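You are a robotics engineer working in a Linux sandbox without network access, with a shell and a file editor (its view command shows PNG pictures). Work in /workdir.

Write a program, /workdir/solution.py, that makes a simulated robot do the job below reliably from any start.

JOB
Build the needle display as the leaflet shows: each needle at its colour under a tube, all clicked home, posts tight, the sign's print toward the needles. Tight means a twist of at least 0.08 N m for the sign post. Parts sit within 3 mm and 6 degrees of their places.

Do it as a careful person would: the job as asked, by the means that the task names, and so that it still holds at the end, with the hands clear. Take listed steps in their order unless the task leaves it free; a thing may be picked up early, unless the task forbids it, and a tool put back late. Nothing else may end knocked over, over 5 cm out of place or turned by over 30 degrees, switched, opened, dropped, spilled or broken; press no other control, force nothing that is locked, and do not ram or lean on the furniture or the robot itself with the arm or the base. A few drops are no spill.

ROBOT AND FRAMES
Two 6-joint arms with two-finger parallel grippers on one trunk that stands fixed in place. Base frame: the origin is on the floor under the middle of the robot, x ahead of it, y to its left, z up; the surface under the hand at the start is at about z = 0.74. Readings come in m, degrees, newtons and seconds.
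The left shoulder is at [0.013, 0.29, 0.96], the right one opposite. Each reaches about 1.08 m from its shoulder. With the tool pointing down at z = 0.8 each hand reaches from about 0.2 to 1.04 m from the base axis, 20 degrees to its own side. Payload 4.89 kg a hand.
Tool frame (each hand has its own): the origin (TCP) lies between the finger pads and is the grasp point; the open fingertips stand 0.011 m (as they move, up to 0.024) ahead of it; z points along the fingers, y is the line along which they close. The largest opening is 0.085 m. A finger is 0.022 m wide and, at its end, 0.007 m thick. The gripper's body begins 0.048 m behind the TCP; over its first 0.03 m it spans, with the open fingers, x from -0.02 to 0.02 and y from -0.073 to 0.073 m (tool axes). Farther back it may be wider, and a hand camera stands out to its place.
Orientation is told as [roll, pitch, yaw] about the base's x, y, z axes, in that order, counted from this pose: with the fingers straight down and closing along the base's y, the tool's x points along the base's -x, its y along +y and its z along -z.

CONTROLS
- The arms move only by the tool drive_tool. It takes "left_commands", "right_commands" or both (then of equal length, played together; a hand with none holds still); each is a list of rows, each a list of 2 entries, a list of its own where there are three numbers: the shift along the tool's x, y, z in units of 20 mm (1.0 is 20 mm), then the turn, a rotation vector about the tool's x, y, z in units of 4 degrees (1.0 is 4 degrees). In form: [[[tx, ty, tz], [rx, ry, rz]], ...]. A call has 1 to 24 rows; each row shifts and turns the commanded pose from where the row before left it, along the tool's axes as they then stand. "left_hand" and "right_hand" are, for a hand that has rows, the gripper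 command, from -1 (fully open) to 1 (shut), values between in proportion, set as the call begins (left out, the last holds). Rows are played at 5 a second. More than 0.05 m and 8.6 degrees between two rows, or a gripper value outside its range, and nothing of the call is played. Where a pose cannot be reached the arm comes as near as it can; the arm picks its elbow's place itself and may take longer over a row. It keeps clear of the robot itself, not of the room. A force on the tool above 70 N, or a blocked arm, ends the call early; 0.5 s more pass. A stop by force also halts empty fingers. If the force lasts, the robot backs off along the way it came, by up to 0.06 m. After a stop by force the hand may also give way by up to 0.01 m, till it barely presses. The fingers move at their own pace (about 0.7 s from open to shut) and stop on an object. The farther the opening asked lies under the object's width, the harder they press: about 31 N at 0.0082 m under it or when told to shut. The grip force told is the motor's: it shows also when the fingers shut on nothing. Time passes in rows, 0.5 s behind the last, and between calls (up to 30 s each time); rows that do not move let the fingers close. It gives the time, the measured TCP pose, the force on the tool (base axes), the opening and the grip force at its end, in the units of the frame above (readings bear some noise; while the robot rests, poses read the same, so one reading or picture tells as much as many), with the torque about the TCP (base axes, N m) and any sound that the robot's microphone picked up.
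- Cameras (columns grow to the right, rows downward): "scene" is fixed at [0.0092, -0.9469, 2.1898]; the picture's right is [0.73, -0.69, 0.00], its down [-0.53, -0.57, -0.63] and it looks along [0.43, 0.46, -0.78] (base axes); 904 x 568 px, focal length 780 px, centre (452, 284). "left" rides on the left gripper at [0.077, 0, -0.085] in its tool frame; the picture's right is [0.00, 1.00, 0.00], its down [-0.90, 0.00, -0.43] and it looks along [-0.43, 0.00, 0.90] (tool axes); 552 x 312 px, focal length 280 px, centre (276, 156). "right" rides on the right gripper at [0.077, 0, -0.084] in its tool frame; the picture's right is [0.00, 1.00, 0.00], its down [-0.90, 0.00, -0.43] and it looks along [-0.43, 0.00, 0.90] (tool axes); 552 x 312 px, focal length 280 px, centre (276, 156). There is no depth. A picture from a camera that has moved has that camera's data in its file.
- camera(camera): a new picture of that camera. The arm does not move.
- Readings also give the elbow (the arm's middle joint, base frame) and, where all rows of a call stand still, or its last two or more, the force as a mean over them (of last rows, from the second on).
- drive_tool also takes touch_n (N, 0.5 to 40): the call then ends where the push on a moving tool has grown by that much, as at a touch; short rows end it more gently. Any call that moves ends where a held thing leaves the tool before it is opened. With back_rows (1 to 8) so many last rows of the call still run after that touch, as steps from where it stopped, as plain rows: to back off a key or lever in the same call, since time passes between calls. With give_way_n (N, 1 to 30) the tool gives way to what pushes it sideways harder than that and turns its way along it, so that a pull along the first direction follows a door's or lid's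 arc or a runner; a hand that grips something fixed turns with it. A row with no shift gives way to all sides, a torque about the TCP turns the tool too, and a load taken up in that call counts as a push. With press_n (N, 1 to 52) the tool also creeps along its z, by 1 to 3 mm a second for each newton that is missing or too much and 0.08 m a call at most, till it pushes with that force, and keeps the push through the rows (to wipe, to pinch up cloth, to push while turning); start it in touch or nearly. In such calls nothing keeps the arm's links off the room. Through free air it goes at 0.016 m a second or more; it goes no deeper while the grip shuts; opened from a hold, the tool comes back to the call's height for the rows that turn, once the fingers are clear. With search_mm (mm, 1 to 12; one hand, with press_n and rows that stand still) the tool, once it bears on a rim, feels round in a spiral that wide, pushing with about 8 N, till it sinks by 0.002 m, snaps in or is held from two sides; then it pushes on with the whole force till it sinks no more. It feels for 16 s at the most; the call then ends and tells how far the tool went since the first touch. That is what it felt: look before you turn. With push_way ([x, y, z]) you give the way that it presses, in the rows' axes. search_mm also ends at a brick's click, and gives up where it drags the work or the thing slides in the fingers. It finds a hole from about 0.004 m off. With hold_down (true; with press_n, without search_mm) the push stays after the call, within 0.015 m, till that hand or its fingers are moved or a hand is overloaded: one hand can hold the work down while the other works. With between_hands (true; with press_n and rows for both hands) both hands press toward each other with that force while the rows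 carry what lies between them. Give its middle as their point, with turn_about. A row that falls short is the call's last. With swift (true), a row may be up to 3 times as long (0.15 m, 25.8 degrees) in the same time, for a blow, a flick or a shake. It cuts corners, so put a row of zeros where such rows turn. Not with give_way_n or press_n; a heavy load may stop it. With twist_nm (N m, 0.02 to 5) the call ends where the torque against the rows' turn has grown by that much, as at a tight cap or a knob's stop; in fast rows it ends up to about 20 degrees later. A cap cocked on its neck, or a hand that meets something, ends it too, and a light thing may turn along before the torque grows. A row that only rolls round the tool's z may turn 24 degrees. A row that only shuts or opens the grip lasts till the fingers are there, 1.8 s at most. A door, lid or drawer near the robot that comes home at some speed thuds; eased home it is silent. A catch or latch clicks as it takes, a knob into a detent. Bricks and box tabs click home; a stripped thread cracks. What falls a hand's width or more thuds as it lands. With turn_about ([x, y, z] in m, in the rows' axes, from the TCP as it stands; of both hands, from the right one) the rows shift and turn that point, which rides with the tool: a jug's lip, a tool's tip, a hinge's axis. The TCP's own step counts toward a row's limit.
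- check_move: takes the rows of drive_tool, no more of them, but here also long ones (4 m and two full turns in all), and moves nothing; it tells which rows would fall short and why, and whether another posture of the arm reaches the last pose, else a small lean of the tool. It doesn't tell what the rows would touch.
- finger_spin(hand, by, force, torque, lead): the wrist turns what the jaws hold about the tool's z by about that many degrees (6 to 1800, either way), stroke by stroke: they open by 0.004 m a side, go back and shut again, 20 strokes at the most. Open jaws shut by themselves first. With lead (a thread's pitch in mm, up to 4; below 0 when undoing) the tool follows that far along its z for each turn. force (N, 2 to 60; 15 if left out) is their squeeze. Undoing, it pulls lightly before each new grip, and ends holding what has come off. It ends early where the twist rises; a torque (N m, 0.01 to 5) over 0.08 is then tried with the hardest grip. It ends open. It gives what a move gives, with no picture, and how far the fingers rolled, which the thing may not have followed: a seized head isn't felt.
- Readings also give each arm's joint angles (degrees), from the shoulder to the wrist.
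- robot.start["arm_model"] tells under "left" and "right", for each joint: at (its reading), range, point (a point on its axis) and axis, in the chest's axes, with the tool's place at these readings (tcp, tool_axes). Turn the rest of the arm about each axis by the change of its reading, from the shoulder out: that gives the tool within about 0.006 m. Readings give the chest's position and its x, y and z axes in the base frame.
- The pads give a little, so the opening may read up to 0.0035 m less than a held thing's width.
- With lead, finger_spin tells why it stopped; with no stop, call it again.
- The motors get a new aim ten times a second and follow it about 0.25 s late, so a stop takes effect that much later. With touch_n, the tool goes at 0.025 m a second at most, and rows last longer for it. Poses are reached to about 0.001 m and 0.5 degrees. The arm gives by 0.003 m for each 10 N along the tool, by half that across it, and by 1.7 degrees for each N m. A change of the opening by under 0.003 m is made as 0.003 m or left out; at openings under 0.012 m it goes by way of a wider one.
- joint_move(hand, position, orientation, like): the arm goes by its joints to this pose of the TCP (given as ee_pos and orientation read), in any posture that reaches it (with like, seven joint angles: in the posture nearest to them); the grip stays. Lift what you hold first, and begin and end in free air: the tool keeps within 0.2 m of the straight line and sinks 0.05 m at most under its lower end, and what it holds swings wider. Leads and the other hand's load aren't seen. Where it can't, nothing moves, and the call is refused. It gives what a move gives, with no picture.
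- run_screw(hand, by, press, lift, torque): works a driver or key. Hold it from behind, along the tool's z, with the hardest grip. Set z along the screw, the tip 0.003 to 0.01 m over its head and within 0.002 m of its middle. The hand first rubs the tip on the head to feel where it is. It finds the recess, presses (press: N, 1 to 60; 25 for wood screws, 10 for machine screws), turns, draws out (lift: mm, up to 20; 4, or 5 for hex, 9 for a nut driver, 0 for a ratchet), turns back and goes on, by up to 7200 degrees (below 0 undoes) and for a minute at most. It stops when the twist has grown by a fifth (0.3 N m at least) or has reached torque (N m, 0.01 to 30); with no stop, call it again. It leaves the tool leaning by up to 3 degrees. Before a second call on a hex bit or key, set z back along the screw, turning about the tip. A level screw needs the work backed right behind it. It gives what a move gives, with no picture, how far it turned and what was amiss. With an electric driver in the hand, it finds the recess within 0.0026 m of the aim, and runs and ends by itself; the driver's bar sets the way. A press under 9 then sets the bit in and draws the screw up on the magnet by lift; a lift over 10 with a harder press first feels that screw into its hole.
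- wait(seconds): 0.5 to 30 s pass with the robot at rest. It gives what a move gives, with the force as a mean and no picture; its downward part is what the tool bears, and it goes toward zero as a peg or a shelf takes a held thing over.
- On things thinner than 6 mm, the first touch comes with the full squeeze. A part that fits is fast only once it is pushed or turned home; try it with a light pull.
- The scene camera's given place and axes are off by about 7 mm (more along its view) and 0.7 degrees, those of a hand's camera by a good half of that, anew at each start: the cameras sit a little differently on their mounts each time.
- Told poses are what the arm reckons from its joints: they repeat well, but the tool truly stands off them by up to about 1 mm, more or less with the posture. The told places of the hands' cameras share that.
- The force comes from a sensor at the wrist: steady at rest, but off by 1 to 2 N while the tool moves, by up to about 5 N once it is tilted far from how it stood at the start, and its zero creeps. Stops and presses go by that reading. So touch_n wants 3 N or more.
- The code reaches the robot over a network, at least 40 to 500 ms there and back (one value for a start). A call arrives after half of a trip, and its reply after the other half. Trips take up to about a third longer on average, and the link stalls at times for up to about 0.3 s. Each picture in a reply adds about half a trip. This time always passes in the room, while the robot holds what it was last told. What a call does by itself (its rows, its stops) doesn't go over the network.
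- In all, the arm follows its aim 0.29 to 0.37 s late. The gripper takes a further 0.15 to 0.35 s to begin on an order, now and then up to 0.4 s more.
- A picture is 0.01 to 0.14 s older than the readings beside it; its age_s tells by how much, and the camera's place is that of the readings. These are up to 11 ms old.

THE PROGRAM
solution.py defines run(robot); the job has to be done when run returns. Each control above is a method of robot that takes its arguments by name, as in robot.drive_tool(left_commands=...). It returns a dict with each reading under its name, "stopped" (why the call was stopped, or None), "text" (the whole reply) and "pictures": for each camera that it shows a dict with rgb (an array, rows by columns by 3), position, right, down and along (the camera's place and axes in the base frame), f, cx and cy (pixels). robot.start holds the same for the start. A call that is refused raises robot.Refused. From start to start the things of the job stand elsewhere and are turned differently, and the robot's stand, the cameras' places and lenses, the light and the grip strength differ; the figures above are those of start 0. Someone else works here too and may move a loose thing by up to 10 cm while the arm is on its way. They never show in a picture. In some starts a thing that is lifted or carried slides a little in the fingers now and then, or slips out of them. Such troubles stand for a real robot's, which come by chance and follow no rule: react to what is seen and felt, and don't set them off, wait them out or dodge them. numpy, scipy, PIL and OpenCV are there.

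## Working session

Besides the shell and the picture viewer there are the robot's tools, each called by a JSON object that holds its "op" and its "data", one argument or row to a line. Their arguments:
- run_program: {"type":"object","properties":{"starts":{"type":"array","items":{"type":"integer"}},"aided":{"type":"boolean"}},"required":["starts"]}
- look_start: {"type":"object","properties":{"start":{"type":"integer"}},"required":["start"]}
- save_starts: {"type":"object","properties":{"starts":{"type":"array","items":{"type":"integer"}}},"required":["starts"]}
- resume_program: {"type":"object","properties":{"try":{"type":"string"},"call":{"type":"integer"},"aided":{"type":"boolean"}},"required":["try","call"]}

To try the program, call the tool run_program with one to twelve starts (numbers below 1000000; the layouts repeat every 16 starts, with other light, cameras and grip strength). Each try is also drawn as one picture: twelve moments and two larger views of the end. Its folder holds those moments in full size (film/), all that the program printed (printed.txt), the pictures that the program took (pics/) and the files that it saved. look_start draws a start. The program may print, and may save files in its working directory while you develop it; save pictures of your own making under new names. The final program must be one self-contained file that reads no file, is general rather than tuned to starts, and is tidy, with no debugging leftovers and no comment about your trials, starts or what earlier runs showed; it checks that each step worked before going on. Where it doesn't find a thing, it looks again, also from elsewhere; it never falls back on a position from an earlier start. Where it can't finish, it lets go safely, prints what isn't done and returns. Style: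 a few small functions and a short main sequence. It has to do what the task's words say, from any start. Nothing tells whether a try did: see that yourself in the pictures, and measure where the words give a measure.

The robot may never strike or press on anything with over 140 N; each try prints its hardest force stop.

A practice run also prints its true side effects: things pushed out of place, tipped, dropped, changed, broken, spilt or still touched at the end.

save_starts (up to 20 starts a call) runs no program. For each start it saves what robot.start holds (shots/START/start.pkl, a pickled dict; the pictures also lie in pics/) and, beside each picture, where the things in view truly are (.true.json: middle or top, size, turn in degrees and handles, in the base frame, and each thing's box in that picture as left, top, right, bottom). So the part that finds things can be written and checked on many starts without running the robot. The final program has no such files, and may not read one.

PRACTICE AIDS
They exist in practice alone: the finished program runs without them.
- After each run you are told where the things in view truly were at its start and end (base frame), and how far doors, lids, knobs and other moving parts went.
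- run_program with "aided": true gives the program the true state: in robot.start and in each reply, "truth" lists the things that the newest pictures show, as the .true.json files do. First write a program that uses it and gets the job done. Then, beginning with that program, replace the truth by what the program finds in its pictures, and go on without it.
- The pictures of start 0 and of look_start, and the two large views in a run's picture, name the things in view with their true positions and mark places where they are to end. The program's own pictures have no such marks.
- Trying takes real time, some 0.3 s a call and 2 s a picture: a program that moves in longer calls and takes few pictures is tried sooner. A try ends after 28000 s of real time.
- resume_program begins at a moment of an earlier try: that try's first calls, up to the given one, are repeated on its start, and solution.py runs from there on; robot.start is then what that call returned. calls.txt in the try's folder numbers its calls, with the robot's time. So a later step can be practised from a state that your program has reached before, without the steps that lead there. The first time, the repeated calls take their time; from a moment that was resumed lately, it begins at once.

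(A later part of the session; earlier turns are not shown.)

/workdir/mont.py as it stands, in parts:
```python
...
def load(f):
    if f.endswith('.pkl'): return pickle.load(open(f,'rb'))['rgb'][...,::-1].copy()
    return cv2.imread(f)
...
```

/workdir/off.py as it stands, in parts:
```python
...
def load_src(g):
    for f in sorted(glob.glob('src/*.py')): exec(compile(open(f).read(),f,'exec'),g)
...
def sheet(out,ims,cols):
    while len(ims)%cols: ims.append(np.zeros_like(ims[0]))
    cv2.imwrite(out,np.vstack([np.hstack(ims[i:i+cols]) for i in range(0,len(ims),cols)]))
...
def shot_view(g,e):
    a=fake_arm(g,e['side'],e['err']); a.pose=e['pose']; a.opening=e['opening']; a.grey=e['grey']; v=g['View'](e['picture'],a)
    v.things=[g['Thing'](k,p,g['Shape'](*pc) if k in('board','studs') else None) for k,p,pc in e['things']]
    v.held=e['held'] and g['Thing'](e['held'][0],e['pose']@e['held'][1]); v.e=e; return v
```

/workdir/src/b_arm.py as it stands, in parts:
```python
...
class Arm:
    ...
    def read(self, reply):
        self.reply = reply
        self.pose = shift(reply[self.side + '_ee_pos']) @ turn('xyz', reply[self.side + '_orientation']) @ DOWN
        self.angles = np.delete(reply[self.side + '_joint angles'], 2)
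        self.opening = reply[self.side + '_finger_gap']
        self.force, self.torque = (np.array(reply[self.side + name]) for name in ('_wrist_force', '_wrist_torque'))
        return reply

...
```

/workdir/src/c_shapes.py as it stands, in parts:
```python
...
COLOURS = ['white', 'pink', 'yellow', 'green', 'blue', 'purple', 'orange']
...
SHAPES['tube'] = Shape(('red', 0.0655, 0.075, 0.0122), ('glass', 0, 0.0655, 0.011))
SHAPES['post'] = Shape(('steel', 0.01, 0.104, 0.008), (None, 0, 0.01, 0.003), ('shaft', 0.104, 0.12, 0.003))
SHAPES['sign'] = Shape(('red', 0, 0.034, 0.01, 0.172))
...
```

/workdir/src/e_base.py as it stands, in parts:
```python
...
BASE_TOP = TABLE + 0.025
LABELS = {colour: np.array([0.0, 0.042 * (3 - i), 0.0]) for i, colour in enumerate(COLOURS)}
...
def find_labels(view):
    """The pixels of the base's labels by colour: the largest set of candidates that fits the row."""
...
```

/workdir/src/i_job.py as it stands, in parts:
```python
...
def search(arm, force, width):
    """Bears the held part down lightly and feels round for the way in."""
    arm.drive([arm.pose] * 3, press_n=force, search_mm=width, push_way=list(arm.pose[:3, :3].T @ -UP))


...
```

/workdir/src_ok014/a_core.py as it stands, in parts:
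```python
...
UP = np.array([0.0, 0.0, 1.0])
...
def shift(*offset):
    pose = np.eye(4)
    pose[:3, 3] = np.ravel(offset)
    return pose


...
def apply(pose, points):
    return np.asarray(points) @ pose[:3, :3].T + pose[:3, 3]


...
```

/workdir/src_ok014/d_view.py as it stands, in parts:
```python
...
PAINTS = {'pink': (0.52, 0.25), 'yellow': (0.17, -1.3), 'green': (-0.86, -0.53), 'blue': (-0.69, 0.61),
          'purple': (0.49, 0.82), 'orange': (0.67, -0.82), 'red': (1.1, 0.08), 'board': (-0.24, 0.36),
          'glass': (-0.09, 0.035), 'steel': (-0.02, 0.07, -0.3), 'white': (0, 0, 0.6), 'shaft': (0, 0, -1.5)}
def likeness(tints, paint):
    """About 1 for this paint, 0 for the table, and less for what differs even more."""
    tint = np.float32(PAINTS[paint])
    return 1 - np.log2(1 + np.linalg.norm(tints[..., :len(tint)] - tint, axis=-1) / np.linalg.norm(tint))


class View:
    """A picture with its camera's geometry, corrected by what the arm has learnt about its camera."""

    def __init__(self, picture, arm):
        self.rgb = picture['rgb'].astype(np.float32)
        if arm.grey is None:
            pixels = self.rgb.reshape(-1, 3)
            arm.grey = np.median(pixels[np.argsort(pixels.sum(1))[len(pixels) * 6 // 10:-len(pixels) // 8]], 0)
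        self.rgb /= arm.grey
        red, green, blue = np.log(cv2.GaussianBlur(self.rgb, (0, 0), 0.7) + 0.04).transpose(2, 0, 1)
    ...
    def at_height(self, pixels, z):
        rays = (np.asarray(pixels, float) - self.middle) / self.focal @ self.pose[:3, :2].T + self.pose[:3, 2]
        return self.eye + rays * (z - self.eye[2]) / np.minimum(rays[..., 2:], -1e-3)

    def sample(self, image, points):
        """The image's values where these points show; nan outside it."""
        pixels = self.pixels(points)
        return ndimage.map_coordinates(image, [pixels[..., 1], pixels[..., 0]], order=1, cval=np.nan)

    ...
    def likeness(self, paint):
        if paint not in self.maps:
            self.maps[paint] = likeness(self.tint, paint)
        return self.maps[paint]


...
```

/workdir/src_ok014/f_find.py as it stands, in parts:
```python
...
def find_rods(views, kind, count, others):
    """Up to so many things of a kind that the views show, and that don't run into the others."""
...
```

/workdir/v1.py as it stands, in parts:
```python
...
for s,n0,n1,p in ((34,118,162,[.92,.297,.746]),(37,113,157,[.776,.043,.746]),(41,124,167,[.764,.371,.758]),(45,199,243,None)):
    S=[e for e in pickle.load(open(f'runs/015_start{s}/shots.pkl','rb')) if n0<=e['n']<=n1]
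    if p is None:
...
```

View /workdir/view/a.png

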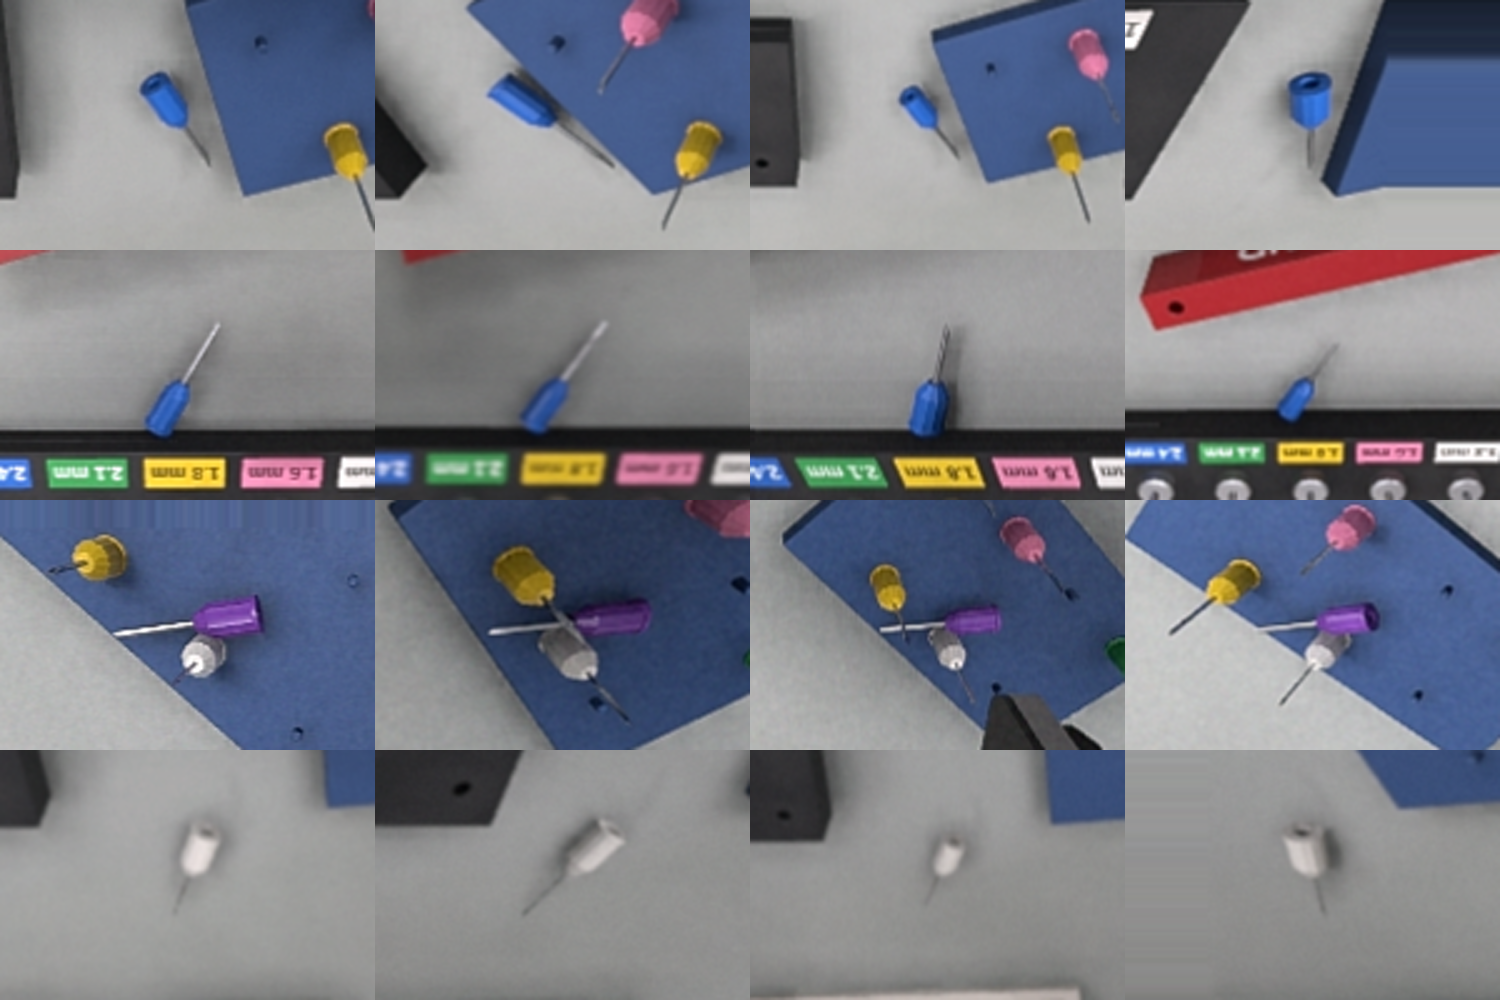

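```bash
cd /workdir && cat > brief.py <<'EOF'
import sys,re
for d in sys.argv[1:]:
    print('==',d); out=[]; last=''
    for l in open(d+'/log.txt'):
        l=l.rstrip()
        m=re.match(r'#(\d+) (\w+) y=(\S+) (\w+) (\w+) from (\S+) (\w+) lean (\d+) w (\d+) merit (\S+)',l)
        if m: out.append('\n#%s %s %s%s%s m%s'%(m[1],m[2][:4],m[4][0].upper(),'~' if m[5]!='seat' else '|' if m[7]=='stand' else '_',m[8],m[10])); continue
        m=re.search(r'close (\S+) .*?(err (\S+)|no truth)',l)
        if m: out.append('c%s%s'%(m[1][1:],m[3] or '')); continue
        m=re.match(r"\s+#(\d+) \w t\d+ (\{.*?\}) off \[(\S+),(\S+),(\S+)\] (\S+)deg F \[(\S+),(\S+),(\S+)\].*gap (\S+)(.*)",l)
        if m:
            o=eval(m[2]); t=m[11]; c='*' if 'snap' in t else ''
            if 'search_mm' in o: out.append('S%s%s%s'%('' if 'SANK' in t else '?',m[5],c))
            elif 'twist_nm' in o: out.append('T%s'%(re.search(r'row (\d+)',t)[1] if 'row' in t else '.'))
            elif o.get('touch_n')==15: pass
            elif o.get('touch_n',0)>15: out.append('P%s%s'%('' if 'TOUCH' in t else '?',c))
            elif 'TOUCH' in t: out.append('t%s%s'%(m[5],c))
            continue
        m=re.search(r'home (\S+)',l)
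        if m: out.append('H'+m[1]); continue
        if '!!' in l:
            w=l.split(None,3)[-1]
            if w!=last: out.append('\n'+l.strip())
            last=w; continue
        if 'survey' in l: out.append('\n'+l); last=''
        if 'stroke' in l: out.append(l.strip())
    print(' '.join(out))
EOF
python3 brief.py runs/015_start32 runs/015_start40; python3 brief.py runs/015_start45 | grep -v "survey\|choose"
```

```text
== runs/015_start32

#53 survey si63 tu62 tu61 tu60 tu59 tu59 tu58 tu56 po42 po38 or50 pu34 bl26 gr37 ye50 pi41 wh44 [814.2,-99.8] 
#53 oran L|25 m6.9 c.47[-0.8,-0.6,0.0] t12.5 t10.7 S-3.7 P? P?* H[-1.3,0.4,-0.6] 
#86 purp L|25 m7.0 c.30[0.3,-0.7,0.0] t7.1 P? S-1.2* H[0.6,-0.6,0.0] 
#110 blue L|15 m7.2 c.26[-0.4,0.0,0.0] t7.3 P? S-1.5* H[0.1,0.4,-0.2] 
#133 gree L|15 m7.3 c.32[-0.5,-0.6,0.0] t6.5* H[-0.1,0.2,-0.2] 
#152 yell L|15 m7.3 c.42[-0.1,-0.9,0.0] t12.1 t7.3 P? H[-0.5,0.4,-0.2] 
#176 pink L|15 m7.4 c.43[-0.5,-0.2,0.0] t7.3 P* H[-0.4,0.3,0.1] 
#198 whit L|15 m7.5 c.33[-0.9,-0.3,0.0] t13.2 t12.2 S-6.7* H[-2.7,0.8,-0.5] 
#229 tube R_52 m6.9 c.60[0.0,0.4,0.2] t10.8 S-6.9* H[-1.2,-0.6,-2.1] 
#248 tube R~115 m4.6 c.59[1.0,0.7,0.2] t8.0 
#263 tube R_52 m6.2 c.60[0.4,0.1,0.2] t5.7 P? S-1.3* H[-0.7,-0.7,-1.9] 
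#287 tube R~90 m4.4 c.54[1.2,0.9,0.2] t8.1 
#302 tube R_38 m6.8 c.60[0.5,1.0,0.2] t10.6 S-6.8* H[-1.0,-1.2,-2.2] 
#324 tube R~90 m4.4 c.64[0.9,0.5,0.2] t8.1 
#337 tube R_52 m6.1 c.59[0.9,0.3,0.2] t10.4 S-6.8* H[-1.8,-2.4,-2.4] 
#355 tube R~115 m4.0 c.56[0.4,0.2,0.2] t7.2 
#370 tube R_52 m6.1 c.60[0.8,0.4,0.2] t11.5 S-7.4* H[-1.5,-1.9,-1.9] 
#390 tube R~90 m3.3 c.62[2.6,0.2,0.2] t7.8 
#405 tube R_38 m7.0 c.61[0.9,0.6,0.2] t12.5 t11.8 S-6.4* H[-0.8,-0.6,-0.6] 
#427 tube R~90 m0.6 c.53[1.6,-0.1,0.2] t8.3 
#442 tube R_52 m6.4 c.57[1.2,1.1,0.2] t9.7 S-6.4* H[-1.1,-1.4,-2.7] 
#462 post R|25 m7.3 c.47[0.5,-0.1,-0.0] t6.5 H[0.1,-0.3,0.5] stroke lean 0 rows 25 T. T. T. T. T. T. T. T16 T2 
#521 post R|15 m7.5 c.43 t9.8 S-3.7 H[0.5,-0.5,0.1] stroke lean 0 rows 25 T. T. T. T. T. T. T. T14 T3 
#586 sign R|10 m7.0 c.76[1.2,0.6,0.0] t21.2 t5.8 H[-0.2,0.3,-0.2]
== runs/015_start40

#53 survey si66 tu66 tu66 tu65 tu64 tu63 tu61 tu55 po47 po46 or58 pu36 bl23 gr39 ye50 pi45 wh38 [864.5,-49.3] 
#53 oran L|35 m6.3 c.46[-1.5,-1.2,0.0] t13.1 t13.3 S?-6.7 P?* H[-2.4,3.2,-0.6] 
#87 purp L|25 m7.0 c.31[-0.8,-1.6,0.0] t6.9 P? S-1.0* H[1.3,0.4,-0.3] 
#111 blue L|15 m7.2 c.25[-0.4,-1.1,0.0] t11.4 S-5.4* H[-0.1,1.1,0.0] 
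#133 gree L|15 m7.3 c.31[-0.4,-0.7,0.0] t10.8 S-5.0* H[1.1,1.3,-0.2] 
#149 yell L|15 m7.3 c.40[-0.5,-1.6,0.0] t11.3 S-5.4* H[-0.1,1.3,-0.1] 
#171 pink L|15 m7.4 c.38[-0.8,-0.9,0.0] t7.3 P* H[-0.4,0.3,-0.1] 
#193 whit L|15 m7.5 c.33[-0.2,-1.4,0.0] t7.2 P?* H[0.5,0.2,-0.2] 
#226 tube R|15 m7.3 c.37[1.8,0.8,0.5] 
!! #240 travel a pose is out of reach t7.9 
#287 survey si63 tu67 tu65 tu65 tu63 tu63 tu61 tu48 po48 po45 [864.1,-48.6] 
#298 tube R|25 m7.2 c.39[1.2,0.5,0.5] t11.1 S?-5.8 P?* H[-0.6,0.0,-1.5] 
#328 tube R_52 m6.6 c.59[1.6,0.6,0.2] t10.7 S-5.2 P? H[-1.9,-0.8,-1.9] 
#352 tube R_52 m6.3 c.58[2.0,0.8,0.2] t11.0 S-7.4* H[-1.1,-0.7,-2.4] 
#372 tube R_52 m6.3 c.58[2.1,0.5,0.2] t10.2 S-6.6* H[-1.1,-0.2,-2.4] 
#393 tube R_52 m6.1 c.59[1.6,0.4,0.2] t9.6 S-7.0* H[-1.8,-0.9,-3.4] 
#411 tube R~90 m4.5 c.64[2.2,-0.5,0.2] t8.4 
#427 tube R_38 m6.9 c.63[1.6,0.3,0.2] t11.0 S-6.3* H[-1.0,-0.3,-1.3] 
#447 tube R~90 m4.4 c.54[2.5,1.6,0.2] t7.7 
#462 tube R_52 m6.1 c.59[1.4,0.9,0.2] t9.7 S?-6.1 P?* H[-2.3,-0.7,-3.4] 
#491 post R|35 m7.2 c.45[1.6,1.1,-0.0] t6.4 H[-0.4,0.3,0.4] stroke lean 10 rows 16 T. T. T. T. T. T. T. T. T. T. T. T15 T3 
#572 post R|15 m7.5 c.46 t5.9 H[-0.0,-0.4,-0.1] stroke lean 0 rows 25 T. T. T. T. T. T. T. T12 T3 
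#630 sign R|35 m6.6 c.68[1.2,1.4,0.0] t21.4 t21.1 S-14.5 H[-1.4,-0.7,0.6] 
!! #655 travel the arm did not get through: None 
#701 survey  [862.8,-48.8] 
!! #701 look_at no way to look at a place 
#768 survey  [863.0,-48.7]
== runs/015_start45

#54 oran L|15 m7.3 c.40[-0.4,0.9,0.0] t7.0 P? S-1.8* H[-2.2,-0.0,-0.9] 
#77 purp L|15 m7.2 c.26[0.1,-0.4,0.0] t7.1 P? S-2.1* H[-1.2,-0.6,-1.3] 
#103 blue L|15 m7.4 c.22[0.3,0.2,0.0] t7.0 P?* H[-0.1,-0.6,-0.8] 
#128 gree L|15 m7.4 c.29[-0.6,0.0,0.0] t7.6 P* H[-0.7,-0.5,0.3] 
#147 yell L|15 m7.5 c.36[0.1,1.2,0.0] t6.9 P* H[0.5,-0.6,-0.6] 
#166 pink L|15 m7.5 c.37[-0.2,0.3,0.0] t11.2 S-5.9* H[-1.3,-0.3,-0.7] 
#185 whit L|15 m7.5 c.31[-0.5,1.1,0.0] 
!! #197 travel it slipped out of the fingers 
#243 whit L~65 m-0.1 c.31 t3.2 
!! #252 pick_up the fingers met something on their way down 
#573 whit L~90 m4.4 c.23[0.0,0.7,-1.5] t9.1 
#588 whit L_38 m7.2 c.21[0.3,1.3,0.0] t7.2 P? S-1.4* H[0.4,0.0,-0.4] 
#621 tube R|15 m7.3 c.48[-1.1,0.9,0.5] t10.4 S?-5.1 P?* H[0.3,-1.2,-1.9] 
#645 tube R|15 m7.2 c.41[-0.6,0.8,0.5] t6.2 P?* H[0.7,-0.9,-0.9] 
#667 tube R_38 m7.1 c.61[-1.8,0.1,0.2] t5.6 P? S-0.2 P? P? S?0.0 P? t-5.8 H[4.9,2.3,0.1] 
#707 tube R_38 m7.1 c.59[-1.7,-0.1,0.2] t8.4 P? S-1.3* H[3.5,1.6,-2.7] 
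#731 tube R_38 m7.1 c.59[-1.2,0.0,0.2] t9.8 S-6.4* H[2.6,-1.5,-2.6] 
#753 tube R_38 m7.0 c.60[-1.0,-0.2,0.2] t9.9 S-3.7 P? P? S-1.3* H[3.2,-0.4,-2.1] 
#782 tube R~90 m4.5 c.63[-1.6,-0.5,0.2] 
!! #791 travel it slipped out of the fingers 
#846 tube R_38 m7.1 c.60[-2.0,0.4,0.2] t10.0 S-7.0* H[2.0,0.6,-3.0] 
#868 post R|25 m7.2 c.45[-1.5,-0.2,-0.0] t6.3 H[0.4,-0.5,0.3] stroke lean 0 rows 25 T. T. T. T. T. T. T. T13 T3 
#933 post R|15 m7.5 c.49 t10.8 S-5.0 H[-0.8,-0.7,-0.2] stroke lean 0 rows 25 T. T. T. T. T. T. T. T14 T3 
#995 sign L|25 m6.9 c.78[0.4,1.4,-0.0] t25.9 t25.8 S-15.3 S?-1.4 
!! NOT HOME [0.3,1.9,3.1] t13.7 t11.6 S?-2.9 S?-1.8 H[-0.1,-0.3,0.9]
```

```bash
cd /workdir && grep -v "('grip', 0\.\|('grip', 0)\|('grip', np" runs/015_start45/log.txt | awk '/^#667/,/^#753/' | cut -c1-210; echo; grep -v "('grip', 0\.\|('grip', 0)\|('grip', np" runs/015_start45/log.txt | awk '/^#995/,0' | cut -c1-210;  grep -v "('grip', 0\.\|('grip', 0)\|('grip', np" runs/015_start32/log.txt | awk '/^#53 or/,/^#176/' | cut -c1-210
```

```text
#667 tube y=42 right seat from [645.0,-240.0,752.0] lie lean 38 w 24 merit 7.1
  close 0.61 moved [-1.0,-0.5,0.0] 0.3deg err [-1.8,0.1,0.2] tilt 90/90
   #676 r t1515 {'touch_n': 4} off [-0.2,0.1,1.4] 0.3deg F [-0.8,-0.3,0.8] T [-0.07,-0.16,-0.05] gap 33.6 
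  base moved [-0.1,-0.1] yaw -0.46 held err [0.1,0.2,-1.4] tilt 28/28
   #683 r t1533 {'touch_n': 4} off [0.9,0.8,5.6] 0.5deg F [0.0,2.0,-2.9] T [-0.16,-0.22,-0.1] gap 24.8 row 17: TOUCH
   #684 r t1535 {'touch_n': 20} off [0.0,-0.8,8.0] 0.3deg F [-3.9,-0.3,9.7] T [-0.38,-0.22,-0.15] gap 24.8 
   #688 r t1547 {'press_n': 20, 'search_mm': 3} off [3.1,0.2,-0.2] 3.0deg F [-1.8,1.5,0.2] T [0.03,-0.16,-0.07] gap 24.8 row 3: SANK the right went: [0.0032, 0.0006, -0.0001]
   #689 r t1550 {'touch_n': 20} off [-0.6,-0.7,7.9] 0.4deg F [-6.0,-2.6,16.0] T [-0.22,-0.04,-0.05] gap 24.8 
   #693 r t1556 {'touch_n': 25} off [-0.7,-1.3,9.5] 0.4deg F [-3.4,1.8,17.4] T [-0.2,-0.14,-0.03] gap 24.8 
   #697 r t1576 {'press_n': 25, 'search_mm': 5} off [1.6,1.4,0.0] 3.5deg F [-7.0,2.0,6.0] T [0.12,-0.09,-0.08] gap 24.8  the right went: [0.0017, 0.0013, -0.0002]
   #701 r t1583 {'touch_n': 25} off [-0.8,-1.5,9.1] 0.2deg F [-7.0,-1.4,15.4] T [-0.01,-0.12,-0.05] gap 24.8 
   #705 r t1589 {'touch_n': 7} off [-0.2,-0.3,-5.8] 0.2deg F [-0.4,1.5,-3.0] T [0.03,-0.19,-0.1] gap 24.8 row 8: TOUCH
  home [4.9,2.3,0.1]
#707 tube y=0 right seat from [648.0,-286.0,752.0] lie lean 38 w 24 merit 7.1
  close 0.59 moved [-0.4,-0.1,0.0] 0.1deg err [-1.7,-0.1,0.2] tilt 90/90
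   #713 r t1609 {'touch_n': 4} off [-0.6,0.6,0.6] 0.5deg F [0.4,-1.6,1.9] T [0.04,-0.18,-0.1] gap 33.6 
  base moved [-0.0,-0.1] yaw -0.37 held err [-0.9,-0.2,-2.0] tilt 27/27
   #723 r t1629 {'touch_n': 4} off [0.6,0.1,8.4] 0.4deg F [1.2,2.8,-3.8] T [-0.02,-0.42,-0.19] gap 24.8 row 17: TOUCH
   #724 r t1632 {'touch_n': 20} off [-0.3,-0.5,4.9] 0.3deg F [-0.9,2.1,5.6] T [-0.2,-0.27,-0.12] gap 24.8 
   #728 r t1644 {'press_n': 20, 'search_mm': 3} off [2.4,0.7,-1.3] 2.6deg F [-5.5,-1.8,-1.7] T [0.04,-0.24,-0.02] gap 24.8 row 3: SANK the right went: [0.0026, 0.0006, -0.0013] heard: snap
  home [3.5,1.6,-2.7]
#731 tube y=-42 right seat from [731.0,-439.0,752.0] lie lean 38 w 24 merit 7.1
  close 0.59 moved [0.5,0.1,0.0] 0.4deg err [-1.2,0.0,0.2] tilt 90/90
   #740 r t1669 {'touch_n': 4} off [0.3,-0.4,-0.3] 0.3deg F [1.0,-2.1,1.4] T [0.34,0.02,-0.21] gap 33.6 
  base moved [0.2,-0.0] yaw -0.37 held err [-0.5,0.5,-0.2] tilt 28/28
   #750 r t1690 {'touch_n': 4} off [0.5,0.2,9.8] 0.2deg F [-0.9,1.6,-2.9] T [0.01,-0.26,-0.13] gap 24.0 row 17: TOUCH
   #751 r t1702 {'press_n': 20, 'search_mm': 3} off [2.1,-1.7,-6.4] 1.5deg F [-0.2,1.7,-1.4] T [-0.03,-0.2,-0.08] gap 24.0 row 3: SANK the right went: [0.0022, -0.0017, -0.0016] heard: snap
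  home [2.6,-1.5,-2.6]
#753 tube y=-84 right seat from [680.0,-266.0,752.0] lie lean 38 w 24 merit 7.0

#995 sign y=0 left seat from [665.0,34.0,757.0] stand lean 25 w 20 merit 6.9
  close 0.78 moved [0.8,0.5,0.0] 0.1deg err [0.4,1.4,-0.0] tilt 0/0
   #1007 l t2354 {'touch_n': 4} off [-0.1,-0.2,0.3] 0.2deg F [0.4,0.0,-0.7] T [0.0,0.07,0.01] gap 28.4 
  base moved [-0.1,0.4] yaw -0.35 held err [-0.7,-0.1,-0.2] tilt 15/15
   #1014 l t2371 {'touch_n': 4} off [-0.2,0.2,25.9] 0.3deg F [-0.1,1.9,-0.9] T [0.15,-0.03,0.03] gap 20.0 row 6: TOUCH
   #1015 l t2372 {'touch_n': 4} off [-0.3,0.3,25.8] 0.3deg F [0.6,1.8,-0.3] T [0.1,-0.01,0.01] gap 20.0 row 3: TOUCH
   #1016 l t2376 {'press_n': 10, 'search_mm': 3} off [0.8,0.9,-15.3] 0.8deg F [0.6,0.4,0.3] T [0.03,0.1,0.0] gap 20.0 row 3: SANK the left went: [0.0006, 0.0009, -0.0151]
   #1017 l t2394 {'press_n': 10, 'search_mm': 5} off [-0.3,0.7,-1.4] 1.8deg F [-0.2,-2.1,5.8] T [-0.2,0.13,0.82] gap 20.4  the left went: [0.0001, 0.0005, -0.0013]
  !! NOT HOME [0.3,1.9,3.1]
  base moved [0.2,0.3] yaw -0.37 held err [-0.4,-0.1,3.2] tilt 15/17
   #1027 l t2414 {'touch_n': 4} off [-0.2,-0.4,13.7] 0.4deg F [0.8,0.3,-2.8] T [-0.04,0.11,-0.04] gap 20.0 row 8: TOUCH
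   #1028 l t2416 {'touch_n': 4} off [0.1,-0.3,11.6] 0.3deg F [0.6,0.6,-2.4] T [0.01,0.11,0.0] gap 20.0 row 3: TOUCH
   #1029 l t2433 {'press_n': 10, 'search_mm': 3} off [-1.0,1.4,-2.9] 3.0deg F [2.7,3.6,6.1] T [-0.01,0.04,-0.49] gap 20.0  the left went: [-0.0011, 0.0011, -0.0005]
   #1033 l t2454 {'press_n': 10, 'search_mm': 5} off [0.8,-1.6,-1.8] 2.0deg F [1.5,-2.4,4.8] T [-0.14,0.08,0.61] gap 20.0  the left went: [0.001, -0.0018, -0.0021]
  home [-0.1,-0.3,0.9]
#53 orange y=-126 left seat from [834.0,287.0,764.0] stand lean 25 w 12 merit 6.9
  close 0.47 moved [-0.0,-0.0,0.0] 0.0deg err [-0.8,-0.6,0.0] tilt 0/0
   #63 l t144 {'touch_n': 4} off [0.4,-0.7,0.3] 0.4deg F [0.1,0.5,1.5] T [-0.11,0.1,-0.04] gap 21.1 
  base moved [-1.1,-0.3] yaw -0.01 held err [-1.1,0.5,0.2] tilt 5/5
   #72 l t160 {'touch_n': 4} off [-0.1,-0.2,12.5] 0.3deg F [0.8,1.7,1.2] T [-0.19,0.15,-0.11] gap 12.7 row 14: TOUCH
   #73 l t161 {'touch_n': 4} off [0.0,-0.1,10.7] 0.3deg F [0.5,0.3,0.8] T [0.01,0.12,-0.06] gap 12.5 row 2: TOUCH
   #74 l t167 {'press_n': 20, 'search_mm': 3} off [-1.7,0.7,-3.7] 1.1deg F [1.5,0.6,1.5] T [-0.11,0.15,-0.11] gap 12.5 row 3: SANK the left went: [-0.0016, 0.0006, -0.0001]
   #75 l t170 {'touch_n': 20} off [-0.3,0.3,9.1] 0.2deg F [-5.5,5.4,15.0] T [0.04,0.24,-0.07] gap 12.5 
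   #79 l t175 {'touch_n': 25} off [-1.2,0.3,9.6] 0.1deg F [-6.9,5.4,18.9] T [-0.06,0.22,-0.11] gap 12.5  heard: snap
  home [-1.3,0.4,-0.6]
#86 purple y=-84 left seat from [781.0,259.0,764.0] stand lean 25 w 12 merit 7.0
  close 0.30 moved [-0.1,-0.7,0.0] 0.0deg err [0.3,-0.7,0.0] tilt 0/0
   #92 l t198 {'touch_n': 4} off [0.1,0.2,-0.2] 0.2deg F [1.1,0.4,1.1] T [0.01,0.22,-0.09] gap 21.1 
  base moved [-0.0,-0.2] yaw -0.04 held err [0.3,-0.3,0.1] tilt 5/5
   #102 l t215 {'touch_n': 4} off [0.5,-0.1,7.1] 0.6deg F [0.4,0.3,1.9] T [-0.02,0.17,-0.04] gap 12.5 row 14: TOUCH
   #103 l t218 {'touch_n': 20} off [-1.1,0.5,9.2] 0.4deg F [-4.4,4.4,15.4] T [0.13,0.21,0.0] gap 12.5 
   #107 l t227 {'press_n': 20, 'search_mm': 3} off [0.6,-0.8,-1.2] 1.9deg F [0.1,1.2,4.6] T [-0.15,0.07,-0.09] gap 12.5 row 3: SANK the left went: [0.0009, -0.0008, -0.001] heard: snap
  home [0.6,-0.6,0.0]
#110 blue y=-42 left seat from [792.0,169.0,764.0] stand lean 15 w 12 merit 7.2
  close 0.26 moved [-0.4,0.8,0.0] 0.0deg err [-0.4,0.0,0.0] tilt 0/0
   #116 l t244 {'touch_n': 4} off [-0.3,-0.3,0.5] 0.2deg F [0.7,1.2,0.6] T [-0.21,0.08,-0.01] gap 21.1 
  base moved [0.3,0.3] yaw -0.09 held err [0.1,-0.8,0.1] tilt 5/5
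   #126 l t260 {'touch_n': 4} off [0.2,-0.6,7.3] 0.4deg F [0.6,0.0,2.3] T [0.01,0.12,-0.02] gap 12.5 row 14: TOUCH
   #127 l t262 {'touch_n': 20} off [-0.7,0.4,9.5] 0.3deg F [-2.8,2.3,16.4] T [0.04,0.14,-0.02] gap 12.5 
   #131 l t273 {'press_n': 20, 'search_mm': 3} off [0.5,0.6,-1.5] 1.3deg F [1.7,-0.1,2.6] T [0.05,0.14,-0.04] gap 12.5 row 3: SANK the left went: [0.0007, 0.0006, -0.0011] heard: snap
  home [0.1,0.4,-0.2]
#133 green y=0 left seat from [775.0,303.0,764.0] stand lean 15 w 12 merit 7.3
  close 0.32 moved [0.1,0.9,0.0] 0.0deg err [-0.5,-0.6,0.0] tilt 0/0
   #139 l t292 {'touch_n': 4} off [-0.4,0.5,-0.0] 0.4deg F [0.0,0.3,1.0] T [-0.07,0.05,-0.02] gap 21.1 
  base moved [0.0,-0.4] yaw -0.07 held err [-0.2,-0.4,0.0] tilt 5/5
   #146 l t307 {'touch_n': 4} off [-0.0,0.1,6.5] 0.2deg F [0.8,0.2,-11.1] T [-0.07,0.16,-0.05] gap 12.5 row 14: TOUCH heard: snap
  home [-0.1,0.2,-0.2]
#152 yellow y=42 left seat from [845.0,198.0,764.0] stand lean 15 w 12 merit 7.3
  close 0.42 moved [0.0,0.2,0.0] 0.0deg err [-0.1,-0.9,0.0] tilt 0/0
   #159 l t328 {'touch_n': 4} off [0.6,0.3,0.3] 0.4deg F [0.1,0.3,1.4] T [-0.07,0.02,0.01] gap 21.1 
  base moved [-0.3,0.2] yaw -0.05 held err [-0.6,0.5,0.5] tilt 5/5
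   #169 l t343 {'touch_n': 4} off [0.0,0.5,12.1] 0.2deg F [0.7,0.8,0.2] T [-0.14,0.1,-0.07] gap 12.5 row 13: TOUCH
   #170 l t344 {'touch_n': 4} off [-0.2,0.3,7.3] 0.2deg F [0.4,0.5,1.7] T [-0.04,0.09,-0.03] gap 12.5 row 3: TOUCH
   #171 l t347 {'touch_n': 20} off [-0.8,0.3,9.4] 0.2deg F [-6.4,2.7,17.5] T [0.0,0.24,-0.03] gap 12.5 
   #172 l t348 ('grip', None) off [1.4,-0.7,-6.2] 0.0deg F [-1.8,1.7,7.3] T [-0.1,0.04,-0.03] gap 12.5  heard: snap
  home [-0.5,0.4,-0.2]
#176 pink y=84 left seat from [786.0,214.0,764.0] stand lean 15 w 12 merit 7.4
```

```bash
cd /workdir && export OMP_NUM_THREADS=1 && cat > v2.py <<'EOF'
from off import *
G=globals(); load_src(G)
S=pickle.load(open('runs/015_start32/shots.pkl','rb'))
A=[e for e in S if 215<e['n']<230][-4:]; B=S[-4:]
print([e['n'] for e in A+B])
ims=[cv2.resize(e['picture']['rgb'][...,::-1],None,fx=1.4,fy=1.4) for e in (A[0],A[3],B[0],B[1],B[2],B[3])]
sheet('view/a.png',ims,2)
S=pickle.load(open('runs/015_start41/shots.pkl','rb'))
V=[shot_view(G,e) for e in S if e['n']<=26]
for v in V: print(v.e['n'],v.e['side'],{k:np.round((v.at_height(p,BASE_TOP)[:2])*1000).tolist() for k,p in find_labels(v).items()})
EOF
python3 v2.py
```

```text
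[220, 222, 227, 229, 612, 614, 619, 621]
4 right {}
6 right {}
8 right {'green': [813.0, 44.0], 'pink': [813.0, -40.0]}
10 right {'green': [813.0, 44.0], 'white': [812.0, 170.0], 'blue': [813.0, 2.0], 'orange': [813.0, -82.0], 'pink': [812.0, 128.0], 'yellow': [812.0, 86.0]}
12 right {'purple': [812.0, -40.0], 'orange': [812.0, -82.0], 'blue': [812.0, 2.0]}
14 right {}
16 right {}
18 right {}
20 right {'green': [812.0, 45.0], 'purple': [812.0, -40.0], 'pink': [812.0, 128.0], 'yellow': [812.0, 87.0], 'blue': [812.0, 2.0], 'orange': [812.0, -82.0]}
22 right {'orange': [807.0, -75.0], 'blue': [807.0, 10.0]}
24 right {'purple': [813.0, -39.0], 'white': [812.0, 171.0], 'green': [813.0, 45.0], 'blue': [813.0, 3.0], 'orange': [813.0, -82.0], 'pink': [812.0, 129.0], 'yellow': [812.0, 87.0]}
26 right {'white': [820.0, 177.0], 'pink': [820.0, 135.0], 'yellow': [820.0, 93.0], 'blue': [820.0, 8.0], 'green': [820.0, 51.0], 'purple': [820.0, -34.0]}
```

View /workdir/view/a.png

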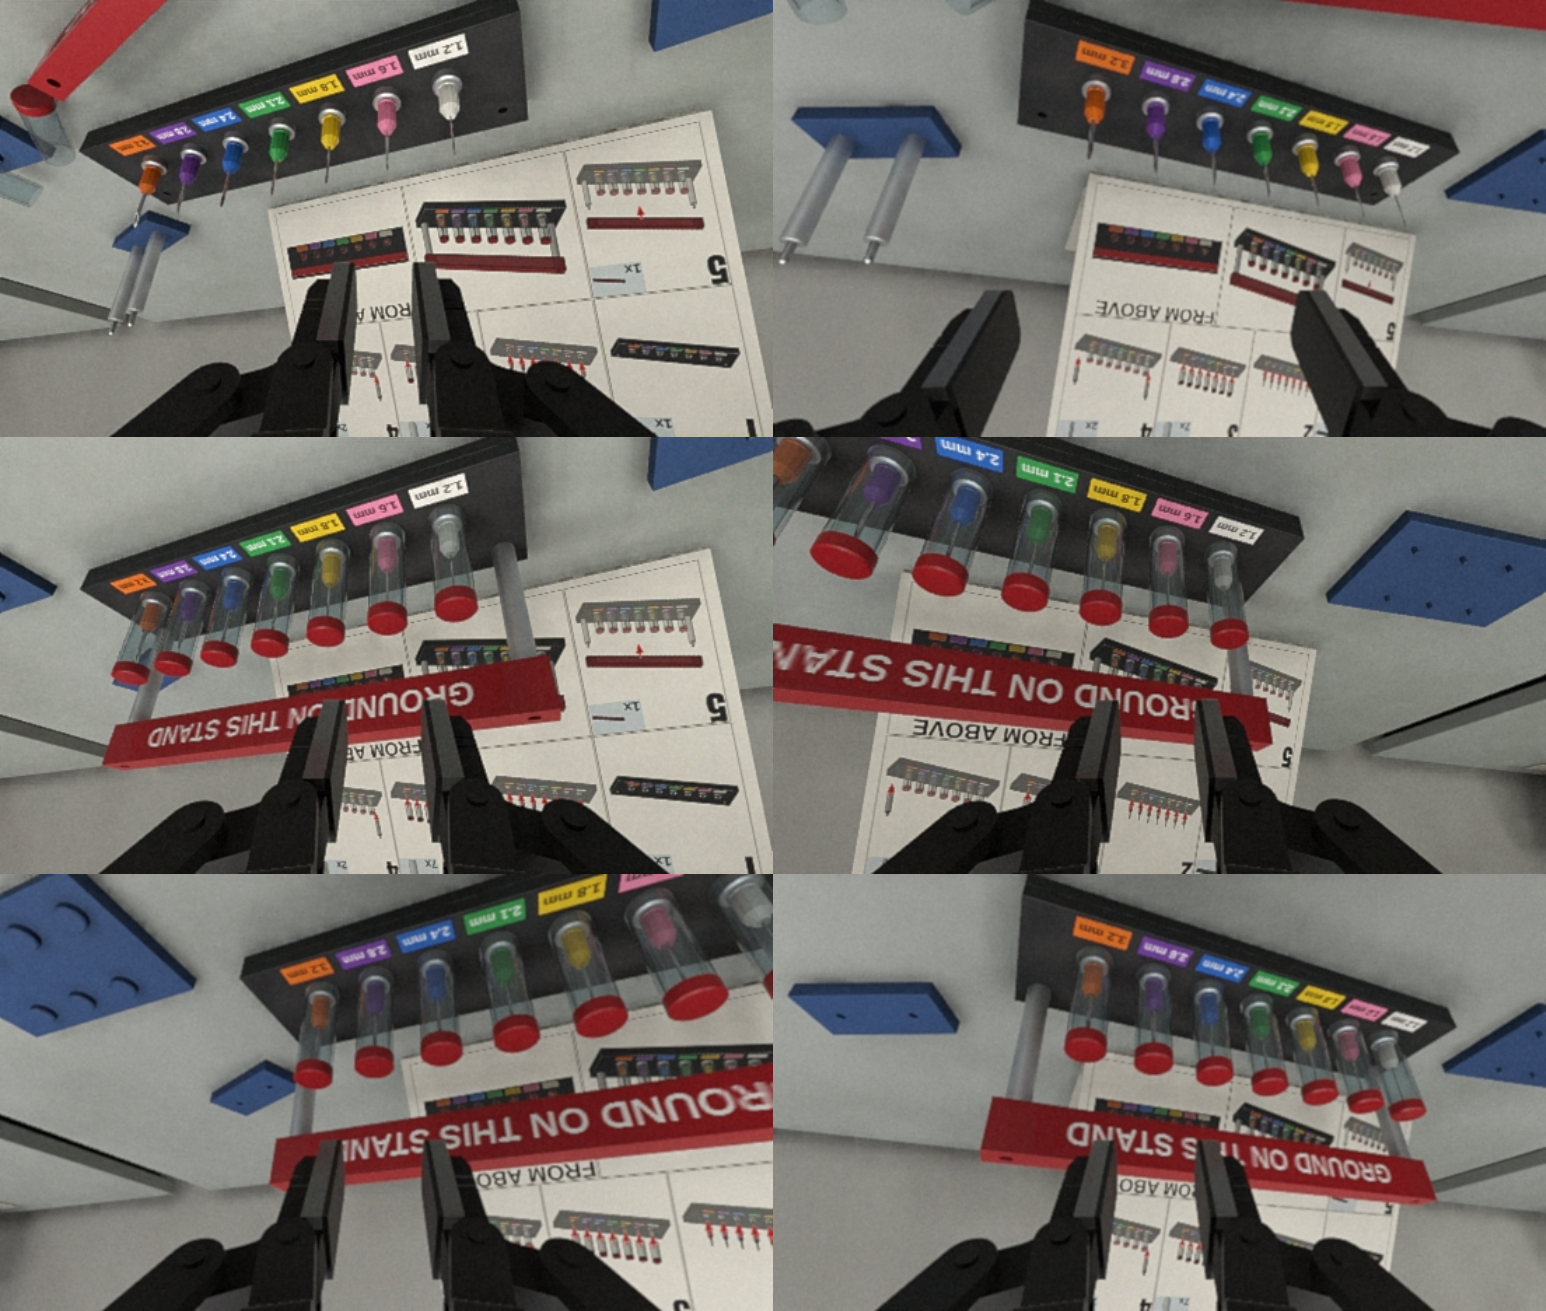

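```bash
cd /workdir && export OMP_NUM_THREADS=1 && cat > v3.py <<'EOF'
from off import *
G=globals(); load_src(G)
for s in (32,34,37,40,41,45):
    S=pickle.load(open(f'runs/015_start{s}/shots.pkl','rb'))
    base=[p for e in S for k,p,_ in e['things'] if k=='base'][0]@shift(-.036,0,0)
    for side in ('left','right'):
        V=[shot_view(G,e) for e in S if e['side']==side][:12]; o=[]
        for c in COLOURS:
            T=[]
            for v in V:
                pts=apply(base,LABELS[c]+[[x,y,0] for x in np.linspace(-.005,.005,5) for y in np.linspace(-.013,.013,9)])
                t=np.stack([v.sample(v.tint[...,k],pts) for k in range(3)],-1)
                if np.isfinite(t).all(): T.append(np.median(t,0))
            o.append('%s %s'%(c[:2],np.round(np.median(T,0),2).tolist()))
        print(s,side[0],np.round(V[0].e['grey']),' '.join(o).replace(', ',','))
print(PAINTS)
EOF
python3 v3.py
```

```text
32 l [139. 142. 134.] wh [0.029999999329447746,0.009999999776482582,0.23999999463558197] pi [0.49000000953674316,0.23000000417232513,-0.0] ye [0.17000000178813934,-1.0800000429153442,-0.20000000298023224] gr [-0.5099999904632568,-0.3700000047683716,-0.27000001072883606] bl [-0.3499999940395355,0.4699999988079071,-0.1599999964237213] pu [0.3199999928474426,0.5600000023841858,-0.09000000357627869] or [0.6399999856948853,-0.7799999713897705,-0.36000001430511475]
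32 r [158. 161. 154.] wh [0.019999999552965164,0.0,0.2199999988079071] pi [0.49000000953674316,0.23000000417232513,-0.03999999910593033] ye [0.17000000178813934,-1.1100000143051147,-0.25999999046325684] gr [-0.5299999713897705,-0.3799999952316284,-0.27000001072883606] bl [-0.33000001311302185,0.46000000834465027,-0.20999999344348907] pu [0.30000001192092896,0.5199999809265137,-0.18000000715255737] or [0.6399999856948853,-0.7300000190734863,-0.41999998688697815]
34 l [133. 139. 136.] wh [0.029999999329447746,0.0,0.23000000417232513] pi [0.5,0.23000000417232513,0.0] ye [0.17000000178813934,-1.149999976158142,-0.14000000059604645] gr [-0.47999998927116394,-0.3499999940395355,-0.23000000417232513] bl [-0.3199999928474426,0.4300000071525574,-0.14000000059604645] pu [0.30000001192092896,0.5,-0.10999999940395355] or [0.6200000047683716,-0.7300000190734863,-0.33000001311302185]
34 r [154. 156. 148.] wh [0.029999999329447746,0.009999999776482582,0.10999999940395355] pi [0.4699999988079071,0.2199999988079071,-0.14000000059604645] ye [0.17000000178813934,-1.149999976158142,-0.41999998688697815] gr [-0.44999998807907104,-0.33000001311302185,-0.4399999976158142] bl [-0.3100000023841858,0.4099999964237213,-0.3499999940395355] pu [0.25999999046325684,0.44999998807907104,-0.3100000023841858] or [0.6299999952316284,-0.7200000286102295,-0.5]
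37 l [141. 142. 136.] wh [0.029999999329447746,0.0,0.23999999463558197] pi [0.47999998927116394,0.2199999988079071,0.029999999329447746] ye [0.17000000178813934,-1.1299999952316284,-0.1599999964237213] gr [-0.5099999904632568,-0.3799999952316284,-0.25999999046325684] bl [-0.36000001430511475,0.46000000834465027,-0.10999999940395355] pu [0.28999999165534973,0.47999998927116394,-0.029999999329447746] or [0.6200000047683716,-0.7099999785423279,-0.3199999928474426]
37 r [128. 133. 129.] wh [0.029999999329447746,0.0,0.20000000298023224] pi [0.5099999904632568,0.23000000417232513,-0.12999999523162842] ye [0.17000000178813934,-1.1699999570846558,-0.38999998569488525] gr [-0.47999998927116394,-0.36000001430511475,-0.3499999940395355] bl [-0.27000001072883606,0.41999998688697815,-0.23000000417232513] pu [0.25,0.4300000071525574,-0.17000000178813934] or [0.6399999856948853,-0.7099999785423279,-0.5199999809265137]
40 l [138. 148. 153.] wh [0.029999999329447746,0.0,0.18000000715255737] pi [0.46000000834465027,0.20000000298023224,-0.09000000357627869] ye [0.17000000178813934,-0.9800000190734863,-0.27000001072883606] gr [-0.49000000953674316,-0.3400000035762787,-0.3100000023841858] bl [-0.3199999928474426,0.41999998688697815,-0.23999999463558197] pu [0.3100000023841858,0.5199999809265137,-0.1899999976158142] or [0.6100000143051147,-0.7099999785423279,-0.49000000953674316]
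40 r [156. 173. 179.] wh [0.03999999910593033,-0.009999999776482582,0.20000000298023224] pi [0.47999998927116394,0.20999999344348907,-0.05999999865889549] ye [0.17000000178813934,-1.1299999952316284,-0.27000001072883606] gr [-0.44999998807907104,-0.3199999928474426,-0.38999998569488525] bl [-0.25999999046325684,0.3700000047683716,-0.27000001072883606] pu [0.25,0.4399999976158142,-0.23000000417232513] or [0.6000000238418579,-0.7200000286102295,-0.4399999976158142]
41 l [135. 142. 143.] wh [0.019999999552965164,0.0,-0.009999999776482582] pi [0.41999998688697815,0.1899999976158142,-0.2800000011920929] ye [0.15000000596046448,-0.8299999833106995,-0.44999998807907104] gr [-0.3700000047683716,-0.25999999046325684,-0.5099999904632568] bl [-0.18000000715255737,0.28999999165534973,-0.49000000953674316] pu [0.23000000417232513,0.4000000059604645,-0.30000001192092896] or [0.4699999988079071,-0.3700000047683716,-0.6600000262260437]
41 r [146. 153. 154.] wh [0.029999999329447746,0.0,0.23999999463558197] pi [0.49000000953674316,0.2199999988079071,-0.07999999821186066] ye [0.17000000178813934,-1.1100000143051147,-0.27000001072883606] gr [-0.4000000059604645,-0.3100000023841858,-0.3199999928474426] bl [-0.23999999463558197,0.4000000059604645,-0.25999999046325684] pu [0.23999999463558197,0.4099999964237213,-0.15000000596046448] or [0.6100000143051147,-0.6499999761581421,-0.4399999976158142]
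45 l [167. 174. 172.] wh [0.029999999329447746,0.0,0.2199999988079071] pi [0.47999998927116394,0.2199999988079071,-0.019999999552965164] ye [0.17000000178813934,-1.1699999570846558,-0.23000000417232513] gr [-0.4399999976158142,-0.33000001311302185,-0.20999999344348907] bl [-0.3100000023841858,0.41999998688697815,-0.10999999940395355] pu [0.2800000011920929,0.49000000953674316,-0.11999999731779099] or [0.6299999952316284,-0.75,-0.38999998569488525]
45 r [168. 167. 162.] wh [0.029999999329447746,0.0,0.14000000059604645] pi [0.4699999988079071,0.20999999344348907,-0.14000000059604645] ye [0.1599999964237213,-1.100000023841858,-0.3499999940395355] gr [-0.4300000071525574,-0.3100000023841858,-0.36000001430511475] bl [-0.27000001072883606,0.38999998569488525,-0.23000000417232513] pu [0.2800000011920929,0.49000000953674316,-0.23000000417232513] or [0.6200000047683716,-0.7200000286102295,-0.46000000834465027]
{'pink': (0.52, 0.25), 'yellow': (0.17, -1.3), 'green': (-0.86, -0.53), 'blue': (-0.69, 0.61), 'purple': (0.49, 0.82), 'orange': (0.67, -0.82), 'red': (1.1, 0.08), 'board': (-0.24, 0.36), 'glass': (-0.09, 0.035), 'steel': (-0.02, 0.07, -0.3), 'white': (0, 0, 0.6), 'shaft': (0, 0, -1.5)}
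```

```bash
cd /workdir && export OMP_NUM_THREADS=1 && python3 - <<'EOF'
def sub(path, old, new):
    s=open(path).read(); assert s.count(old)==1,(path,old,s.count(old)); open(path,'w').write(s.replace(old,new))
sub('src/d_view.py',"""            self.maps[paint] = likeness(self.tint, paint)
""","""            self.maps[paint] = thin_lines(self.tint) if paint == 'shaft' else likeness(self.tint, paint)
""")
sub('src/d_view.py',"""class View:
""","""def thin_lines(tints):
    \"\"\"About 1 on thin lines, dark or bright, as polished steel shows; 0 elsewhere.\"\"\"
    light = np.uint8(np.nan_to_num(60 * tints[..., 2] + 190).clip(0, 255))
    return np.minimum(cv2.absdiff(light, cv2.medianBlur(light, 15)) / 30, 1) + 0 * tints[..., 2]


class View:
""")
sub('src/d_view.py',"'white': (0, 0, 0.6), 'shaft': (0, 0, -1.5)}","'white': (0, 0, 0.6), 'dark': (0, 0, -1.5)}")
sub('src/c_shapes.py',"('shaft', 0.104, 0.12, 0.003)","('dark', 0.104, 0.12, 0.003)")
EOF
cat >> off.py <<'EOF'
def run_surveys(g,d):
    """[(n, views, truth, fitted kinds)] for each finished survey of a run"""
    import re
    S=pickle.load(open(d+'/shots.pkl','rb')); out=[]
    for n in [int(m[1]) for m in re.finditer(r'^#(\d+) survey',open(d+'/log.txt').read(),re.M)]:
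        E=[e for e in S if e['n']<=n][-18 if out else -24:]
        for e in E: e['err']=[f['err'] for f in S if f['side']==e['side']][-1]
        T=[]
        for e in E:
            for t in e['truth']:
                if not any(t['name']==u['name'] and np.linalg.norm(np.subtract(t['centre'],u['centre']))<.004 for u in T): T.append(t)
        after=([e for e in S if e['n']>n] or [E[-1]])[0]
        out.append((n,E,T,after))
    return out
EOF
cat > f2.py <<'EOF'
"""needle finder on the surveys after drops"""
from off import *
G=globals(); load_src(G)
import sys,time
for arg in sys.argv[1:]:
    d,kinds,lim=arg.split(':')
    for n,E,T,after in run_surveys(G,'runs/'+d)[eval('slice(%s)'%lim)]:
        V=[shot_view(G,e) for e in E]; others=[t for t in shot_view(G,after).things if t.kind not in kinds.split(',')]
        o=[]
        for kind in kinds.split(','):
            t0=time.time(); F=find_rods(V,kind,3,others) if 0 else find_rods(V,kind,1,others); tr=[t for t in T if kind in t['name']]
            o.append(kind[:2]+' '+' '.join('%.2f %s'%(r.score,np.round(1000*(apply(r.pose,.027*UP)-tr[0]['centre'])).astype(int).tolist() if tr else '?') for r in F)+' (%.0fs)'%(time.time()-t0))
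        print(d,n,*o,flush=True)
EOF
(python3 f2.py 015_start34:blue:1,7 015_start37:blue:1,8 > /tmp/a.txt 2>&1 & python3 f2.py 015_start41:purple,white:1,5 015_start45:white:1,9 > /tmp/b.txt 2>&1; wait); cat /tmp/a.txt /tmp/b.txt
```

```text
015_start34 162 bl 0.48 [1, -1, 0] (2s)
015_start34 248 bl 0.40 [-27, -14, 8] (3s)
015_start34 298 bl 0.48 [1, -1, 0] (3s)
015_start34 344 bl 0.50 [0, -2, 0] (3s)
015_start34 390 bl 0.30 [-24, -20, 0] (3s)
015_start34 436 bl 0.48 [1, -1, 0] (3s)
015_start37 157 bl 0.49 [3, -1, 0] (3s)
015_start37 203 bl 0.51 [1, 1, 0] (3s)
015_start37 258 bl 0.42 [2, 0, 0] (3s)
015_start37 304 bl 0.51 [4, -1, 0] (3s)
015_start37 350 bl 0.50 [3, -1, 0] (3s)
015_start37 396 bl 0.53 [1, 1, 0] (2s)
015_start37 452 bl 0.46 [2, -1, 0] (3s)
015_start41 167 pu 0.73 [-1, 0, 0] (3s) wh 0.39 [0, -1, 0] (2s)
015_start41 213 pu 0.63 [-1, 0, 0] (2s) wh 0.33 [-1, 0, 0] (2s)
015_start41 259 pu 0.67 [0, 0, 0] (2s) wh 0.32 [0, -1, 0] (2s)
015_start41 305 pu 0.68 [-1, 0, 0] (3s) wh 0.39 [0, -1, 0] (2s)
015_start45 243 wh 0.40 [-128, -122, 25] (3s)
015_start45 297 wh 0.23 [100, -126, 43] (3s)
015_start45 343 wh 0.31 [-2, 2, 0] (2s)
015_start45 389 wh 0.39 [-124, -114, 28] (3s)
015_start45 435 wh 0.33 [-132, -136, 48] (3s)
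015_start45 481 wh 0.44 [-121, -123, 25] (2s)
015_start45 527 wh 0.32 [-3, 2, 1] (3s)
015_start45 573 wh 0.37 [-122, -112, 23] (3s)
```

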